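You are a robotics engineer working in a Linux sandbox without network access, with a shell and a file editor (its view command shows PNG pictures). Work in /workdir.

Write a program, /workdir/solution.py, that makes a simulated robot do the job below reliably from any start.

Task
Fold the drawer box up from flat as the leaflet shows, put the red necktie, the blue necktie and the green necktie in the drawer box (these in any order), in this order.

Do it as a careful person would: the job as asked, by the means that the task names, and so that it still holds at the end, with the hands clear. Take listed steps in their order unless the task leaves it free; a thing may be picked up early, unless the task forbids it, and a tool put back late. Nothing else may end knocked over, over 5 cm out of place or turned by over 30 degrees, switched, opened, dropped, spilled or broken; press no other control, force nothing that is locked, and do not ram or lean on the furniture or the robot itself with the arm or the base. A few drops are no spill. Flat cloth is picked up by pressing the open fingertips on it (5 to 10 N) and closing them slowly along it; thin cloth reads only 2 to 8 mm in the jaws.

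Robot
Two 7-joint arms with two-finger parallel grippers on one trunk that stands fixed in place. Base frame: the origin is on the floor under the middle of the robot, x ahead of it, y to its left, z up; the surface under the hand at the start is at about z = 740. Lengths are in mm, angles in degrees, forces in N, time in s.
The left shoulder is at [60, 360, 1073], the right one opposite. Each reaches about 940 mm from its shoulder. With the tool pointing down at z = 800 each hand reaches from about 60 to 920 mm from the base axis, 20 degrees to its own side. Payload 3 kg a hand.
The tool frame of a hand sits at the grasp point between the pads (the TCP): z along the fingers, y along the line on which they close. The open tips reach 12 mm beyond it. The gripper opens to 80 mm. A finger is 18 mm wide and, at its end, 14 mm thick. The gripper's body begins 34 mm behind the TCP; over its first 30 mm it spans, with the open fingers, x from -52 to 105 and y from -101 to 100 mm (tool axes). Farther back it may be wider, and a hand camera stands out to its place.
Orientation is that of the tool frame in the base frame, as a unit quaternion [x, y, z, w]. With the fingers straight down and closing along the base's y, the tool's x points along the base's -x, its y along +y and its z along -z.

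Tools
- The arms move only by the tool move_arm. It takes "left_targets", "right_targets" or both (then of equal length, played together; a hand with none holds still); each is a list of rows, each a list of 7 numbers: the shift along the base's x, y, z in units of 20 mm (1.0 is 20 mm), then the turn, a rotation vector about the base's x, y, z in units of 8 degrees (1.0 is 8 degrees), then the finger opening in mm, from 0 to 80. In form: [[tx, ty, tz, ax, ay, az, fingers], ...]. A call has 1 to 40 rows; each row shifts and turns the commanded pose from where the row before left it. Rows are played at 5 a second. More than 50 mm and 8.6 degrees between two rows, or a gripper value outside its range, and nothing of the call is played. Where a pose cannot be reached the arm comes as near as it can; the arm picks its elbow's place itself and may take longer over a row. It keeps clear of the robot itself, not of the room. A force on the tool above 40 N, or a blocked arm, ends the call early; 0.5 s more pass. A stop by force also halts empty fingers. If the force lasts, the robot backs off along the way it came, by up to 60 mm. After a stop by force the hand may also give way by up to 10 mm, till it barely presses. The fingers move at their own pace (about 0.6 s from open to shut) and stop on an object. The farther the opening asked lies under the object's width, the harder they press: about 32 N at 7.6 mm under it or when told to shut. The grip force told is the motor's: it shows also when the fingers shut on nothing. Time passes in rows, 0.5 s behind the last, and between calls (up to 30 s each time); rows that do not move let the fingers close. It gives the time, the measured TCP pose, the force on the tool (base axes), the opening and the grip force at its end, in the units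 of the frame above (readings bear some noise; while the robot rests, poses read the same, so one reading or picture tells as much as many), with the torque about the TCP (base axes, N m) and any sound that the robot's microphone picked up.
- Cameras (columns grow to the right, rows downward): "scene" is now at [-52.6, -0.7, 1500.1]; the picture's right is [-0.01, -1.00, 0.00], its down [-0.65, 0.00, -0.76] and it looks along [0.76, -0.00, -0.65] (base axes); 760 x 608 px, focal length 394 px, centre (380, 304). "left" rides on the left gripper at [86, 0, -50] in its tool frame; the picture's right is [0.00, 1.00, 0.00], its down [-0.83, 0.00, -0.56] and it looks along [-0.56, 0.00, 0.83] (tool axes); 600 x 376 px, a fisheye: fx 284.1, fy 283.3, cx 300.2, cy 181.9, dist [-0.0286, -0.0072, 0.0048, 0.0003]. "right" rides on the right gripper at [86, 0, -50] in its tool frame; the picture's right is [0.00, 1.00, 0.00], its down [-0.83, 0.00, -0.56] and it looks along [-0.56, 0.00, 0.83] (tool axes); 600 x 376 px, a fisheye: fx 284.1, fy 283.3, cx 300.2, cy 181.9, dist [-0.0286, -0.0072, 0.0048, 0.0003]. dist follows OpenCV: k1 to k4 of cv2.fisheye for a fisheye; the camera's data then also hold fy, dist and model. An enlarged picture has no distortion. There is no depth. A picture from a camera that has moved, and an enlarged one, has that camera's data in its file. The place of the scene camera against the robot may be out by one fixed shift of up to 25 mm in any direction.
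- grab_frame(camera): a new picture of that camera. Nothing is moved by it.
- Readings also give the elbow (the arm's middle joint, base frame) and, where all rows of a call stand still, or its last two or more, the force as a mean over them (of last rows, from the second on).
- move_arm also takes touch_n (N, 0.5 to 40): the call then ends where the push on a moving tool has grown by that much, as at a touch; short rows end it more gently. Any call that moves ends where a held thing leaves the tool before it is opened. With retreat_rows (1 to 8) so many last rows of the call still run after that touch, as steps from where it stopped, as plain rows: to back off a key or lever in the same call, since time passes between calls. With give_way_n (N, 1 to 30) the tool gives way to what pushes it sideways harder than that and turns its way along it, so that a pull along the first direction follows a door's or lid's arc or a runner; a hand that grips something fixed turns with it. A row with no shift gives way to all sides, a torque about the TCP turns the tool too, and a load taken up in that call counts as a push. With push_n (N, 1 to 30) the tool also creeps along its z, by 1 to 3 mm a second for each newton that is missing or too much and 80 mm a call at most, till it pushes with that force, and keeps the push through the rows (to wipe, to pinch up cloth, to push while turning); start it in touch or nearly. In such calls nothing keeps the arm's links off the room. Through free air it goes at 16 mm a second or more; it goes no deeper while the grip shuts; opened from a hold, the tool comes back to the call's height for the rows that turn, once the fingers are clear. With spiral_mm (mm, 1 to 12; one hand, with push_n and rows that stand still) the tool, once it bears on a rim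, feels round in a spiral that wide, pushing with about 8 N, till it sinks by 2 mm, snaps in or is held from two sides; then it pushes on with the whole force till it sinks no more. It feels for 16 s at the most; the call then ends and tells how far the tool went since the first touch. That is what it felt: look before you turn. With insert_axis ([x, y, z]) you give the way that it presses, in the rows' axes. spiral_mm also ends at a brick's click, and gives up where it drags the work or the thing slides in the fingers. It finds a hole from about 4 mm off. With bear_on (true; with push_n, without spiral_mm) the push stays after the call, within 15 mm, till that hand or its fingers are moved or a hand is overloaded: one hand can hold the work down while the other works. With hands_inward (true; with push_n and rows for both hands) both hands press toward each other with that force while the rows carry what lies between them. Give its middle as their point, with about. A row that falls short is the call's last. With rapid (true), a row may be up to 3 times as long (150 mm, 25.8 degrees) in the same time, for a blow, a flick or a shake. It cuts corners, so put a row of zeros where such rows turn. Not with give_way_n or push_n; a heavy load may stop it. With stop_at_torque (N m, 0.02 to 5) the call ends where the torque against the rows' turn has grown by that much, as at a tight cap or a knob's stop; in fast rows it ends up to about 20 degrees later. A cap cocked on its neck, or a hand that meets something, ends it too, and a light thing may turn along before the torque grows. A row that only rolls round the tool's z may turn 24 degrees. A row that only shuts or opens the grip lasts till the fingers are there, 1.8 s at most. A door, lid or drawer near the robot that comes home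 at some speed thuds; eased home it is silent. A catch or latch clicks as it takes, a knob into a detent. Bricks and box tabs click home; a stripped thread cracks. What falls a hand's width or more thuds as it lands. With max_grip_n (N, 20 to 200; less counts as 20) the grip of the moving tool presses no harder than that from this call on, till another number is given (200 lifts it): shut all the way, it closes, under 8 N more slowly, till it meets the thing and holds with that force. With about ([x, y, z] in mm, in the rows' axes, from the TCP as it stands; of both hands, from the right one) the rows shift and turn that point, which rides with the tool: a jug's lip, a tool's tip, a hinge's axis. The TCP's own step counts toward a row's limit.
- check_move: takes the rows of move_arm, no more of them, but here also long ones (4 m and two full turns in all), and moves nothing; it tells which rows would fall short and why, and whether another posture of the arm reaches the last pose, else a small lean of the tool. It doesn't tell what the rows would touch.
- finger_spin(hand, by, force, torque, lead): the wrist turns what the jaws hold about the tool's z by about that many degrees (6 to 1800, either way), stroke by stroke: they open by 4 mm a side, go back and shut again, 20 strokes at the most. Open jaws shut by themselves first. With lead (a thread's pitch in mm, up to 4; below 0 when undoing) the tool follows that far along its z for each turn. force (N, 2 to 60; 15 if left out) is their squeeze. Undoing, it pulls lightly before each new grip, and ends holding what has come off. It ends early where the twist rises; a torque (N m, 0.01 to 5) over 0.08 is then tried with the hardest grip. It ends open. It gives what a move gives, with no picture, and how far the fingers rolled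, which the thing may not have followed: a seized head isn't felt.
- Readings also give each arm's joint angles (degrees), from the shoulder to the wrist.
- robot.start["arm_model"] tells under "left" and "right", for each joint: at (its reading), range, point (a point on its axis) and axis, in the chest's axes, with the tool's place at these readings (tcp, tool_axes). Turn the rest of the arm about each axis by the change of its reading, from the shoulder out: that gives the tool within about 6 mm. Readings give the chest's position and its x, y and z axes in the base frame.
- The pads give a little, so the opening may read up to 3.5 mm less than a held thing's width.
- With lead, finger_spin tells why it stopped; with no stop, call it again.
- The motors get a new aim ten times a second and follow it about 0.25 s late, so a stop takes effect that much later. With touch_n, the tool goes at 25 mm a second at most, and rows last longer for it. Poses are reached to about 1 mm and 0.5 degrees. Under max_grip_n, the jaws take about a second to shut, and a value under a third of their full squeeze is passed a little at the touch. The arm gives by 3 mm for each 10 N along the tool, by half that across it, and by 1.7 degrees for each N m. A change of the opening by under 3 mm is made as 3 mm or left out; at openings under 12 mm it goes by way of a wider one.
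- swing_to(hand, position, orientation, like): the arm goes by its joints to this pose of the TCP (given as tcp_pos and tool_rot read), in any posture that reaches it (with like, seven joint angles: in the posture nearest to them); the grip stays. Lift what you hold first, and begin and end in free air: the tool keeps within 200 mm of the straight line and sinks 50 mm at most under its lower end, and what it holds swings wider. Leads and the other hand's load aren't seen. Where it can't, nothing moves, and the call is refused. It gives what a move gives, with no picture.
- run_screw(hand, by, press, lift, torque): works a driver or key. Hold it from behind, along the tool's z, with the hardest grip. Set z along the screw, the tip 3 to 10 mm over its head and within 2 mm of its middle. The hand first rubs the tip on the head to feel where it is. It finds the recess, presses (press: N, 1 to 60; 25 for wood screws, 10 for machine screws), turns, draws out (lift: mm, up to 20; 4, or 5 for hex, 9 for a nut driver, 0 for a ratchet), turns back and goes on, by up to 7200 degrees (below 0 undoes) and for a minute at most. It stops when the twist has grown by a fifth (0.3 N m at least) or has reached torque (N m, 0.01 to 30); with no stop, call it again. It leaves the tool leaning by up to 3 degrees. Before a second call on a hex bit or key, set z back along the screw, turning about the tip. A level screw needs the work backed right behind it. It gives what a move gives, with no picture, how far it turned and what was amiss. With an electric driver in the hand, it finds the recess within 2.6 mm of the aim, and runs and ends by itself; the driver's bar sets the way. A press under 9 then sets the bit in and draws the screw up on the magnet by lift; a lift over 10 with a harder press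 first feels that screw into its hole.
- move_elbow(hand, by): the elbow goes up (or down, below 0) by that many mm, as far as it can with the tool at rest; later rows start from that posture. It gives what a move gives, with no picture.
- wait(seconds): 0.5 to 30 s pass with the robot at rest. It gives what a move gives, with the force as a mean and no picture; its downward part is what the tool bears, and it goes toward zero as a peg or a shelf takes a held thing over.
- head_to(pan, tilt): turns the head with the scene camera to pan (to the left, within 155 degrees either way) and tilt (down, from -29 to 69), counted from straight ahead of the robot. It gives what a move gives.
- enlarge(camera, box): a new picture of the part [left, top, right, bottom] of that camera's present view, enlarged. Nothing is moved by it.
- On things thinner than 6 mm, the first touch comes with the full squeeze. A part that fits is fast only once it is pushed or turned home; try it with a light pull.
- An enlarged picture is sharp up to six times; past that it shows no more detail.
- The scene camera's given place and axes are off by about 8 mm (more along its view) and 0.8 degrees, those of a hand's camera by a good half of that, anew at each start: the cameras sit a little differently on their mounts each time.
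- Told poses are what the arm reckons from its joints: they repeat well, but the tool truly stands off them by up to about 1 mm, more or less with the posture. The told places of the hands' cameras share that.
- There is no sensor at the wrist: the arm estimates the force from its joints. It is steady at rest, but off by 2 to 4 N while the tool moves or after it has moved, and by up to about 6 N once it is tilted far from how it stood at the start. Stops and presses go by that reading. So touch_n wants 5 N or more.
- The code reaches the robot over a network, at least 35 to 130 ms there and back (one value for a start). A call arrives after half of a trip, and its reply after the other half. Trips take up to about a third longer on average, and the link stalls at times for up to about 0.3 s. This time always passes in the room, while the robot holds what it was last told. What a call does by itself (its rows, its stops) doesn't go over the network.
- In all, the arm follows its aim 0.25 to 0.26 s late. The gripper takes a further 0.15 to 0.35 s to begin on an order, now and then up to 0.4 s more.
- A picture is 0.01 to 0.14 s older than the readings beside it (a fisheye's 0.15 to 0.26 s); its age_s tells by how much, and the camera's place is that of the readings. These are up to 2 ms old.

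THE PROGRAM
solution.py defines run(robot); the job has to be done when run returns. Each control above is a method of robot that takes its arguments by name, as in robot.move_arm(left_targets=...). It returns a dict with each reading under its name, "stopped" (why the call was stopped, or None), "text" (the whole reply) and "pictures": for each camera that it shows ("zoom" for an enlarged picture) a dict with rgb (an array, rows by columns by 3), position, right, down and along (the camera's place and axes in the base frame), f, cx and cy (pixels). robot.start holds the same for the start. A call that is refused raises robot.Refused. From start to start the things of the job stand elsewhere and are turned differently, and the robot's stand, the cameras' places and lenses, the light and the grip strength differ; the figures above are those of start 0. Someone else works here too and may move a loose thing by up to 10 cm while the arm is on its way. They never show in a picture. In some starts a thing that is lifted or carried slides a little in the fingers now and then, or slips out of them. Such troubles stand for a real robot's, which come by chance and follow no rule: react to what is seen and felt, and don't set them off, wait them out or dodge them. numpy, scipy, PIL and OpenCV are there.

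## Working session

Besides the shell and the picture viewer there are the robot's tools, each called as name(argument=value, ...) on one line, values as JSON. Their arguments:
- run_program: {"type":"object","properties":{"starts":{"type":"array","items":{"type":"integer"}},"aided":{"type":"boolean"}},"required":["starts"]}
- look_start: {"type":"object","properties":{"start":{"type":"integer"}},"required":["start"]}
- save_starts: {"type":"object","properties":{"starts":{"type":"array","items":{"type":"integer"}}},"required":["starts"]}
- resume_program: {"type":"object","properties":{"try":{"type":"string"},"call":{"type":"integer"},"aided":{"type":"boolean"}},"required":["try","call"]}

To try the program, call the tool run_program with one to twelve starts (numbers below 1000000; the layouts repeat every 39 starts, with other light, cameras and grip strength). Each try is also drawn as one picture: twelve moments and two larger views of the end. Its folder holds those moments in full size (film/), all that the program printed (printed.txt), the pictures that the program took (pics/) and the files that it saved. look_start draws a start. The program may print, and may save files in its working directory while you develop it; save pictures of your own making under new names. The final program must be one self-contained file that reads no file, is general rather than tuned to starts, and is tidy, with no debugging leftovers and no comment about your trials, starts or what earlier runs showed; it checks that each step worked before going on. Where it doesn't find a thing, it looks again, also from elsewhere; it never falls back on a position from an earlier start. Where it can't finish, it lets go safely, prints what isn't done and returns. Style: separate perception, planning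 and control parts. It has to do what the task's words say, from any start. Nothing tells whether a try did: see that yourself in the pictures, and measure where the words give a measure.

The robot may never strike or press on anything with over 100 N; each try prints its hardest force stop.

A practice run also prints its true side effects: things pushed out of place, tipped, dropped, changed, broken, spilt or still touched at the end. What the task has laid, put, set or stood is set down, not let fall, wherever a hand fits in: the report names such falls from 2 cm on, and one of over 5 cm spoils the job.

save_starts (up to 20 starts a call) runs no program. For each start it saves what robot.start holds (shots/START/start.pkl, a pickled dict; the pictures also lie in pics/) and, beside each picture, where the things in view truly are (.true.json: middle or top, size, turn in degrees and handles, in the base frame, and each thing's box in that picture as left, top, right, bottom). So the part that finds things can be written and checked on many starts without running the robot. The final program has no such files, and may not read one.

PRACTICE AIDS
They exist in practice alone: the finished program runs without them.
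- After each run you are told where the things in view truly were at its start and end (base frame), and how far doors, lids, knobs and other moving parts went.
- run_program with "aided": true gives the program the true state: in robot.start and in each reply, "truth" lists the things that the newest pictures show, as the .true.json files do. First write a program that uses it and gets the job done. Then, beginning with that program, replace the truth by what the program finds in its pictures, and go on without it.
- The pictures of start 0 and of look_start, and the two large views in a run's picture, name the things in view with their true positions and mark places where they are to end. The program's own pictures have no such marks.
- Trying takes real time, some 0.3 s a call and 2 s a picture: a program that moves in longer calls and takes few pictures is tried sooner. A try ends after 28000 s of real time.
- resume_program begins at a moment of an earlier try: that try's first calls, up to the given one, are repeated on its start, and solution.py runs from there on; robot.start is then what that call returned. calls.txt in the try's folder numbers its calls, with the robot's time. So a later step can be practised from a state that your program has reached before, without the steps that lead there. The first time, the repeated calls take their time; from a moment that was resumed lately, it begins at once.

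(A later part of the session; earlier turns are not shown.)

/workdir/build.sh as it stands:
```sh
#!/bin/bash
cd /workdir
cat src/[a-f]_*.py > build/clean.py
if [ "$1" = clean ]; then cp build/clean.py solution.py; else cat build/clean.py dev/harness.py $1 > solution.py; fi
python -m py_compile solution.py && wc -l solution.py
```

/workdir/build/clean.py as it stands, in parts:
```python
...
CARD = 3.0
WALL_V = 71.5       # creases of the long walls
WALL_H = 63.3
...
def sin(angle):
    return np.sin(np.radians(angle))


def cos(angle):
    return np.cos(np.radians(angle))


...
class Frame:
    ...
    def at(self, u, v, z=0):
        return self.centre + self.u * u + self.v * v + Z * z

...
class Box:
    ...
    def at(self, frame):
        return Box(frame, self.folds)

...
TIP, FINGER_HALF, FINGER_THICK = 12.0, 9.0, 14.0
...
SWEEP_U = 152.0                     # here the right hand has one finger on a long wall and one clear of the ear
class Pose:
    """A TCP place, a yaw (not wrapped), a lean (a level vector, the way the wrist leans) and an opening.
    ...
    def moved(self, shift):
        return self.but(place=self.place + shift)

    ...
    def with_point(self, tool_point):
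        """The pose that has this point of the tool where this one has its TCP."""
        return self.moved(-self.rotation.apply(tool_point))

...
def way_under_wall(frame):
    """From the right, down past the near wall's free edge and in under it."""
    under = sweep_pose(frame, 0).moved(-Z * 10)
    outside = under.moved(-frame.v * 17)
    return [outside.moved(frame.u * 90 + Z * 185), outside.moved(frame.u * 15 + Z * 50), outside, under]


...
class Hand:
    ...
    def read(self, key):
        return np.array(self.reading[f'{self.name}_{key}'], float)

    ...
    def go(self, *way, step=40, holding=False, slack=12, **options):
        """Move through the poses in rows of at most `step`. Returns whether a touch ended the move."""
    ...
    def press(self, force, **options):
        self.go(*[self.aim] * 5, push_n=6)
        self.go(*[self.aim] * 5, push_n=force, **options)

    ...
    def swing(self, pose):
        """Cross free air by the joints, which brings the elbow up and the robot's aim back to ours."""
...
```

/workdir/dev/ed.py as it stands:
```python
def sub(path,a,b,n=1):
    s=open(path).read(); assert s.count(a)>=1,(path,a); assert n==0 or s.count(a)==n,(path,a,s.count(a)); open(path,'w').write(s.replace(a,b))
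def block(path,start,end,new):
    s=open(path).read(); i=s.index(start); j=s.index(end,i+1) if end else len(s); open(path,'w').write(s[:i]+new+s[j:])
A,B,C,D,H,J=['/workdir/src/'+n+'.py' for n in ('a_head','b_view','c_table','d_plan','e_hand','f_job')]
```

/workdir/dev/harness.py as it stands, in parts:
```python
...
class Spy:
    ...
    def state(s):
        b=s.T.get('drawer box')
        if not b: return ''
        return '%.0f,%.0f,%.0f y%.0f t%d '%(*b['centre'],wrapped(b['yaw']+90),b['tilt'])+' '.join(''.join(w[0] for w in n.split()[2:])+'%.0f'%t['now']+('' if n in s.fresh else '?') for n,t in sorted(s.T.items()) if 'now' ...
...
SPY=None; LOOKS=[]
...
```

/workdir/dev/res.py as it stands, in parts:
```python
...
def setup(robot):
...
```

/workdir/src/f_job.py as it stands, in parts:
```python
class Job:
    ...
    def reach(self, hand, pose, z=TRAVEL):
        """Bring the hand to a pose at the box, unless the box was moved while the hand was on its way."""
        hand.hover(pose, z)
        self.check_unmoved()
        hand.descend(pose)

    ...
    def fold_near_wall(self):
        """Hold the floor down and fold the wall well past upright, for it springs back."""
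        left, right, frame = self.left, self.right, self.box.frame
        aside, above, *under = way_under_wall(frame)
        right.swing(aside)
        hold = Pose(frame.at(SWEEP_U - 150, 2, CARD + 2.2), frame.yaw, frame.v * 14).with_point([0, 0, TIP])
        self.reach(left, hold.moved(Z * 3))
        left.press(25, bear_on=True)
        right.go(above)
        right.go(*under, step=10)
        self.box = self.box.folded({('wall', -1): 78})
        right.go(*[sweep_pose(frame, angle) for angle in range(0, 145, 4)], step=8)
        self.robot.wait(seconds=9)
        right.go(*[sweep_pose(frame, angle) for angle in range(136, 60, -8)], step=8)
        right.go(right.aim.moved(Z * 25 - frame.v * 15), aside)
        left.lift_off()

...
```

```bash
cd /workdir && cat > dev/x4.py <<'E'
KN=[0,45,70]; OV=[10,11,19]; HV=2; HF=25
def sweep_pose(frame, angle):
    radial, normal = -frame.v * cos(angle) + Z * sin(angle), frame.v * sin(angle) + Z * cos(angle)
    free_edge = frame.at(SWEEP_U, -WALL_V, CARD / 2) + radial * WALL_H - normal * CARD / 2
    slope, overlap = max(angle, 45), np.interp(angle, KN, OV)
    tip = free_edge + (frame.v * cos(slope) - Z * sin(slope)) * overlap
    return Pose(tip, frame.yaw + 180, -frame.v * 45).with_point([FINGER_HALF, 0, TIP])
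def run(robot):
    self=job=setup(robot); print(SPY.state())
    left, right, frame = self.left, self.right, self.box.frame
    aside, above, *under = way_under_wall(frame)
    right.swing(aside)
    hold = Pose(frame.at(SWEEP_U - 150, HV, CARD + 2.2), frame.yaw, frame.v * 14).with_point([0, 0, TIP])
    self.reach(left, hold.moved(Z * 3))
    left.press(HF, bear_on=True)
    right.go(above)
    right.go(*under, step=10)
    try:
        for a in range(0,145,8):
            right.go(*[sweep_pose(frame, angle) for angle in (a,a+4) if angle<145], step=8)
            print(a+4,'L',left.read('ft_force'),left.read('tcp_pos')[2],'R',right.read('ft_force'),SPY.state())
    except Failed as e: print(str(e)[:100],SPY.state())
    robot.head_to(pan=140,tilt=0)
E
python dev/res.py 056_start45 38 dev/x4.py
```

```text
1453 solution.py
box of call 38 (503.8029825099272, 261.9887490709971, 0.3588673035483779)
```

resume_program(try="056_start45", call=38, aided=true)

```text
start 45: the program ran to its end; ended at 108 s after 32 calls; force stops 0; side effects: tie box is still touched; tie box front is still touched; tie box right front ear is still touched; picture: runs/057_start45/film.png
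truly, at the start (base frame, mm): drawer box middle [619.0, 266.0, 741.0], turned -89.0 degrees; necktie middle [488.0, -206.0, 776.0], turned 7.0 degrees; drawer box inside top [623.0, 266.0, 743.0], turned -89.0 degrees; necktie middle [579.0, -194.0, 776.0], turned 77.0 degrees; necktie middle [670.0, -182.0, 776.0], turned 147.0 degrees; drawer box left outer wall middle [615.0, 426.0, 741.0], turned to 0.0 degrees (shut 90.0, open 0.0); drawer box left front ear middle [514.0, 420.0, 741.0], turned to 0.0 degrees (shut 90.0, open 0.0); drawer box front wall middle [516.0, 263.0, 741.0], turned to 0.0 degrees (shut 90.0, open 0.0); drawer box left wall top middle [614.0, 461.0, 741.0], turned to 0.0 degrees (shut 90.0, open 0.0); drawer box left inner wall middle [614.0, 495.0, 741.0], turned to 0.0 degrees (shut 90.0, open 0.0); drawer box left back ear middle [717.0, 425.0, 741.0], turned to 0.0 degrees (shut 90.0, open 0.0); drawer box back wall middle [722.0, 268.0, 741.0], turned to 0.0 degrees (shut 90.0, open 0.0); necktie board middle [579.0, -194.0, 744.0], turned -83.0 degrees; drawer box right front ear middle [521.0, 106.0, 741.0], turned to 0.0 degrees (shut 90.0, open 0.0); drawer box right outer wall middle [623.0, 106.0, 741.0], turned to 0.0 degrees (shut 90.0, open 0.0); drawer box right back ear middle [725.0, 111.0, 741.0], turned to 0.0 degrees (shut 90.0, open 0.0)
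truly, at the end (base frame, mm): drawer box middle [506.0, 262.0, 741.0], turned -89.0 degrees; necktie middle [488.0, -206.0, 776.0], turned 7.0 degrees; drawer box inside top [510.0, 262.0, 743.0], turned -89.0 degrees; necktie middle [579.0, -194.0, 776.0], turned 77.0 degrees; necktie middle [670.0, -182.0, 776.0], turned 147.0 degrees; drawer box right front ear middle [457.0, 104.0, 763.0], turned to -0.0 degrees (shut 90.0, open 0.0); drawer box front wall middle [456.0, 262.0, 764.0], turned to 134.9 degrees (shut 90.0, open 0.0); drawer box right outer wall middle [508.0, 102.0, 741.0], turned to -0.0 degrees (shut 90.0, open 0.0); drawer box right wall top middle [508.0, 67.0, 741.0], turned to 0.2 degrees (shut 90.0, open 0.0); drawer box back wall middle [609.0, 264.0, 742.0], turned to 0.0 degrees (shut 90.0, open 0.0); drawer box right inner wall middle [508.0, 33.0, 742.0], turned to 0.0 degrees (shut 90.0, open 0.0); drawer box right back ear middle [609.0, 106.0, 742.0], turned to 0.0 degrees (shut 90.0, open 0.0); drawer box left outer wall middle [504.0, 422.0, 742.0], turned to 0.0 degrees (shut 90.0, open 0.0); drawer box left front ear middle [453.0, 419.0, 763.0], turned to -1.3 degrees (shut 90.0, open 0.0); drawer box left back ear middle [605.0, 421.0, 742.0], turned to 0.0 degrees (shut 90.0, open 0.0); drawer box left wall top middle [503.0, 457.0, 742.0], turned to 0.0 degrees (shut 90.0, open 0.0)
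truly, parts that move: drawer box left outer wall turns from 90 (shut) to 0 (open) degrees: 0 at the start, 0 to 0 on the way, 0 at the end; drawer box left front ear turns from 90 (shut) to 0 (open) degrees: 0 at the start, -1.3 to 0 on the way, -1.3 at the end; drawer box front wall turns from 90 (shut) to 0 (open) degrees: 0 at the start, 0 to 134.9 on the way, 134.9 at the end; drawer box left wall top turns from 90 (shut) to 0 (open) degrees: 0 at the start, 0 to 0 on the way, 0 at the end; drawer box left inner wall turns from 90 (shut) to 0 (open) degrees: 0 at the start, 0 to 0 on the way, 0 at the end; drawer box left back ear turns from 90 (shut) to 0 (open) degrees: 0 at the start, 0 to 0 on the way, 0 at the end; drawer box back wall turns from 90 (shut) to 0 (open) degrees: 0 at the start, 0 to 0 on the way, 0 at the end; drawer box right front ear turns from 90 (shut) to 0 (open) degrees: 0 at the start, 0 to 0.6 on the way, -0 at the end
504,263,742 y0 t0 
4 L [-3.3  3.7 25.1] 756.7 R [-2.9  0.6 -4.1] 504,263,741 y0 t0 fw3
12 L [-3.5  3.6 25.6] 756.7 R [-1.5  0.7 -7.3] 504,263,741 y0 t0 fw10
20 L [-2.4  3.  25.4] 756.7 R [-4.7  0.6 -7.9] 505,263,741 y0 t0 fw17
28 L [-2.1  3.1 24.8] 756.7 R [-6.3 -3.1 -6.9] 505,263,741 y0 t0 fw25
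36 L [-2.1  2.9 25.4] 756.7 R [-5.6  0.7 -6.5] 505,263,741 y0 t0 fw33
44 L [-2.1  2.8 25.3] 756.7 R [-6.5 -1.7 -5.7] 505,263,741 y0 t0 fw42
52 L [-1.   2.1 24.8] 756.7 R [-5.8  1.2 -5.9] 505,262,741 y1 t0 fw48
60 L [-0.5  1.9 24.5] 756.7 R [-7.5  0.5 -5.2] 505,262,741 y1 t0 fw55
68 L [-0.2  1.8 24.4] 756.7 R [-7.5 -0.2 -4. ] 505,262,741 y1 t0 fw61
76 L [-2.1  1.1 27.1] 756.7 R [-7.9 -0.1 -4.3] 505,262,741 y1 t0 fw68
84 L [-1.8  1.3 27.1] 756.7 R [-8.4  1.3 -2.4] 505,262,741 y1 t0 fw77
92 L [-1.7  1.3 27. ] 756.7 R [-8.9 -0.7 -1.3] 505,262,741 y1 t0 fw85
100 L [-1.6  1.2 27. ] 756.7 R [-8.8  0.8 -2. ] 505,262,741 y1 t0 fw93
108 L [-1.7  1.1 27.4] 756.7 R [-7.2  0.8  0.3] 505,262,741 y1 t0 fw101
116 L [-1.6  1.1 27.1] 756.7 R [-6.5  1.2  1.5] 505,262,741 y1 t0 fw109
124 L [-1.4  1.3 27.1] 756.7 R [-8.2  1.3  0.5] 505,262,741 y1 t0 fw117
132 L [-1.5  1.3 27. ] 756.7 R [-7.7  2.7  0.8] 506,262,741 y1 t0 fw125
140 L [-1.5  1.3 27.1] 756.7 R [-6.4  1.4  2.6] 506,262,741 y1 t0 fw133
148 L [-1.   1.4 26.4] 756.7 R [-9.7  0.1  7.3] 506,262,741 y1 t0 fw135
```

```bash
cd /workdir && python - <<'E'
s=open('dev/x4.py').read()
s=s.replace("""        for a in range(0,145,8):
            right.go(*[sweep_pose(frame, angle) for angle in (a,a+4) if angle<145], step=8)
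            print(a+4,""","""        for a in [0]:
            right.go(*[sweep_pose(frame, angle) for angle in range(0,145,4)], step=8)
            print(a+4,""")
open('dev/x5.py','w').write(s)
E
python dev/res.py 056_start45 38 dev/x5.py
```

```text
1453 solution.py
box of call 38 (503.8029825099272, 261.9887490709971, 0.3588673035483779)
```

resume_program(try="056_start45", call=38, aided=true)

```text
start 45: the program ran to its end; ended at 92 s after 14 calls; force stops 1, the hardest at 40 N; side effects: tie box is still touched; tie box front is still touched; picture: runs/058_start45/film.png
truly, at the start (base frame, mm): drawer box middle [619.0, 266.0, 741.0], turned -89.0 degrees; necktie middle [488.0, -206.0, 776.0], turned 7.0 degrees; drawer box inside top [623.0, 266.0, 743.0], turned -89.0 degrees; necktie middle [579.0, -194.0, 776.0], turned 77.0 degrees; necktie middle [670.0, -182.0, 776.0], turned 147.0 degrees; drawer box left outer wall middle [615.0, 426.0, 741.0], turned to 0.0 degrees (shut 90.0, open 0.0); drawer box left front ear middle [514.0, 420.0, 741.0], turned to 0.0 degrees (shut 90.0, open 0.0); drawer box front wall middle [516.0, 263.0, 741.0], turned to 0.0 degrees (shut 90.0, open 0.0); drawer box left wall top middle [614.0, 461.0, 741.0], turned to 0.0 degrees (shut 90.0, open 0.0); drawer box left inner wall middle [614.0, 495.0, 741.0], turned to 0.0 degrees (shut 90.0, open 0.0); drawer box left back ear middle [717.0, 425.0, 741.0], turned to 0.0 degrees (shut 90.0, open 0.0); drawer box back wall middle [722.0, 268.0, 741.0], turned to 0.0 degrees (shut 90.0, open 0.0); necktie board middle [579.0, -194.0, 744.0], turned -83.0 degrees; drawer box right front ear middle [521.0, 106.0, 741.0], turned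 to 0.0 degrees (shut 90.0, open 0.0); drawer box right outer wall middle [623.0, 106.0, 741.0], turned to 0.0 degrees (shut 90.0, open 0.0); drawer box right back ear middle [725.0, 111.0, 741.0], turned to 0.0 degrees (shut 90.0, open 0.0)
truly, at the end (base frame, mm): drawer box middle [508.0, 262.0, 745.0], turned -89.0 degrees; necktie middle [488.0, -206.0, 776.0], turned 7.0 degrees; drawer box inside top [512.0, 262.0, 746.0], turned -89.0 degrees; necktie middle [579.0, -194.0, 776.0], turned 77.0 degrees; necktie middle [670.0, -182.0, 776.0], turned 147.0 degrees; drawer box right front ear middle [416.0, 103.0, 767.0], turned to -0.0 degrees (shut 90.0, open 0.0); drawer box front wall middle [411.0, 260.0, 768.0], turned to 35.6 degrees (shut 90.0, open 0.0); drawer box back wall middle [611.0, 264.0, 742.0], turned to 2.7 degrees (shut 90.0, open 0.0); drawer box right outer wall middle [511.0, 102.0, 745.0], turned to 0.0 degrees (shut 90.0, open 0.0); drawer box right wall top middle [512.0, 67.0, 745.0], turned to 0.0 degrees (shut 90.0, open 0.0); drawer box right inner wall middle [513.0, 33.0, 745.0], turned to 0.0 degrees (shut 90.0, open 0.0); drawer box left outer wall middle [504.0, 422.0, 745.0], turned to 0.4 degrees (shut 90.0, open 0.0); drawer box right back ear middle [613.0, 107.0, 742.0], turned to 0.0 degrees (shut 90.0, open 0.0); drawer box left front ear middle [409.0, 417.0, 767.0], turned to 0.0 degrees (shut 90.0, open 0.0); drawer box left back ear middle [606.0, 422.0, 742.0], turned to 0.0 degrees (shut 90.0, open 0.0); drawer box left wall top middle [503.0, 457.0, 745.0], turned to 0.0 degrees (shut 90.0, open 0.0)
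truly, parts that move: drawer box left outer wall turns from 90 (shut) to 0 (open) degrees: 0 at the start, 0 to 0.4 on the way, 0.4 at the end; drawer box left front ear turns from 90 (shut) to 0 (open) degrees: 0 at the start, 0 to 0 on the way, 0 at the end; drawer box front wall turns from 90 (shut) to 0 (open) degrees: 0 at the start, 0 to 35.6 on the way, 35.6 at the end; drawer box left wall top turns from 90 (shut) to 0 (open) degrees: 0 at the start, 0 to 0 on the way, 0 at the end; drawer box left inner wall turns from 90 (shut) to 0 (open) degrees: 0 at the start, 0 to 0 on the way, 0 at the end; drawer box left back ear turns from 90 (shut) to 0 (open) degrees: 0 at the start, 0 to 0 on the way, 0 at the end; drawer box back wall turns from 90 (shut) to 0 (open) degrees: 0 at the start, 0 to 2.8 on the way, 2.7 at the end; drawer box right front ear turns from 90 (shut) to 0 (open) degrees: 0 at the start, 0 to 0 on the way, -0 at the end
504,263,742 y0 t0 
stopped in row 17 (left hand): the force on the tool passed its limit at 40 N (the readings are from 508,262,745 y1 t3 bw3 fw36
```

```bash
cd /workdir && sed -i 's/OV=\[10,11,19\]/OV=[10,14,16]/; s/for angle in range(0,145,4)\]/for angle in [*np.arange(0,72,2),*range(72,145,4)]]/' dev/x5.py && python dev/res.py 056_start45 38 dev/x5.py
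```

```text
1453 solution.py
box of call 38 (503.8029825099272, 261.9887490709971, 0.3588673035483779)
```

resume_program(try="056_start45", call=38, aided=true)

```text
start 45: the program ran to its end; ended at 100 s after 15 calls; force stops 0; side effects: tie box is still touched; tie box front is still touched; tie box right front ear is still touched; picture: runs/059_start45/film.png
truly, at the start (base frame, mm): drawer box middle [619.0, 266.0, 741.0], turned -89.0 degrees; necktie middle [488.0, -206.0, 776.0], turned 7.0 degrees; drawer box inside top [623.0, 266.0, 743.0], turned -89.0 degrees; necktie middle [579.0, -194.0, 776.0], turned 77.0 degrees; necktie middle [670.0, -182.0, 776.0], turned 147.0 degrees; drawer box left outer wall middle [615.0, 426.0, 741.0], turned to 0.0 degrees (shut 90.0, open 0.0); drawer box left front ear middle [514.0, 420.0, 741.0], turned to 0.0 degrees (shut 90.0, open 0.0); drawer box front wall middle [516.0, 263.0, 741.0], turned to 0.0 degrees (shut 90.0, open 0.0); drawer box left wall top middle [614.0, 461.0, 741.0], turned to 0.0 degrees (shut 90.0, open 0.0); drawer box left inner wall middle [614.0, 495.0, 741.0], turned to 0.0 degrees (shut 90.0, open 0.0); drawer box left back ear middle [717.0, 425.0, 741.0], turned to 0.0 degrees (shut 90.0, open 0.0); drawer box back wall middle [722.0, 268.0, 741.0], turned to 0.0 degrees (shut 90.0, open 0.0); necktie board middle [579.0, -194.0, 744.0], turned -83.0 degrees; drawer box right front ear middle [521.0, 106.0, 741.0], turned to 0.0 degrees (shut 90.0, open 0.0); drawer box right outer wall middle [623.0, 106.0, 741.0], turned to 0.0 degrees (shut 90.0, open 0.0); drawer box right back ear middle [725.0, 111.0, 741.0], turned to 0.0 degrees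 (shut 90.0, open 0.0)
truly, at the end (base frame, mm): drawer box middle [505.0, 262.0, 741.0], turned -89.0 degrees; necktie middle [488.0, -206.0, 776.0], turned 7.0 degrees; drawer box inside top [509.0, 262.0, 743.0], turned -89.0 degrees; necktie middle [579.0, -194.0, 776.0], turned 77.0 degrees; necktie middle [670.0, -182.0, 776.0], turned 147.0 degrees; drawer box right front ear middle [457.0, 105.0, 763.0], turned to -0.0 degrees (shut 90.0, open 0.0); drawer box front wall middle [456.0, 262.0, 764.0], turned to 135.5 degrees (shut 90.0, open 0.0); drawer box right outer wall middle [507.0, 102.0, 741.0], turned to -0.0 degrees (shut 90.0, open 0.0); drawer box right wall top middle [508.0, 67.0, 741.0], turned to 0.2 degrees (shut 90.0, open 0.0); drawer box back wall middle [608.0, 264.0, 742.0], turned to 0.0 degrees (shut 90.0, open 0.0); drawer box right inner wall middle [508.0, 33.0, 742.0], turned to 0.0 degrees (shut 90.0, open 0.0); drawer box right back ear middle [609.0, 106.0, 742.0], turned to 0.0 degrees (shut 90.0, open 0.0); drawer box left outer wall middle [504.0, 422.0, 741.0], turned to 0.0 degrees (shut 90.0, open 0.0); drawer box left front ear middle [453.0, 419.0, 764.0], turned to -2.1 degrees (shut 90.0, open 0.0); drawer box left back ear middle [605.0, 421.0, 742.0], turned to 0.0 degrees (shut 90.0, open 0.0); drawer box left wall top middle [503.0, 457.0, 742.0], turned to 0.0 degrees (shut 90.0, open 0.0)
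truly, parts that move: drawer box left outer wall turns from 90 (shut) to 0 (open) degrees: 0 at the start, 0 to 0 on the way, 0 at the end; drawer box left front ear turns from 90 (shut) to 0 (open) degrees: 0 at the start, -2.1 to 0 on the way, -2.1 at the end; drawer box front wall turns from 90 (shut) to 0 (open) degrees: 0 at the start, 0 to 135.5 on the way, 135.5 at the end; drawer box left wall top turns from 90 (shut) to 0 (open) degrees: 0 at the start, 0 to 0 on the way, 0 at the end; drawer box left inner wall turns from 90 (shut) to 0 (open) degrees: 0 at the start, 0 to 0 on the way, 0 at the end; drawer box left back ear turns from 90 (shut) to 0 (open) degrees: 0 at the start, 0 to 0 on the way, 0 at the end; drawer box back wall turns from 90 (shut) to 0 (open) degrees: 0 at the start, 0 to 0 on the way, 0 at the end; drawer box right front ear turns from 90 (shut) to 0 (open) degrees: 0 at the start, 0 to 0 on the way, -0 at the end
504,263,742 y0 t0 
4 L [ 1.2  1.9 24. ] 756.8 R [-9.7 -0.9  9.9] 505,262,741 y1 t0 fw135 lfe-2
```

```bash
cd /workdir && python - <<'E'
exec(open('dev/ed.py').read())
sub(J,"for angle in range(0, 145, 4)], step=8)","for angle in np.r_[0:72:1.5, 72:145:4]], step=8)")
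sub(J,'''"""Hold the floor down and fold the wall well past upright, for it springs back."""''','''"""Hold the floor down and fold the wall, slowly at first, well past upright, for it springs back."""''')
E
./build.sh
```

```text
1416 solution.py
```

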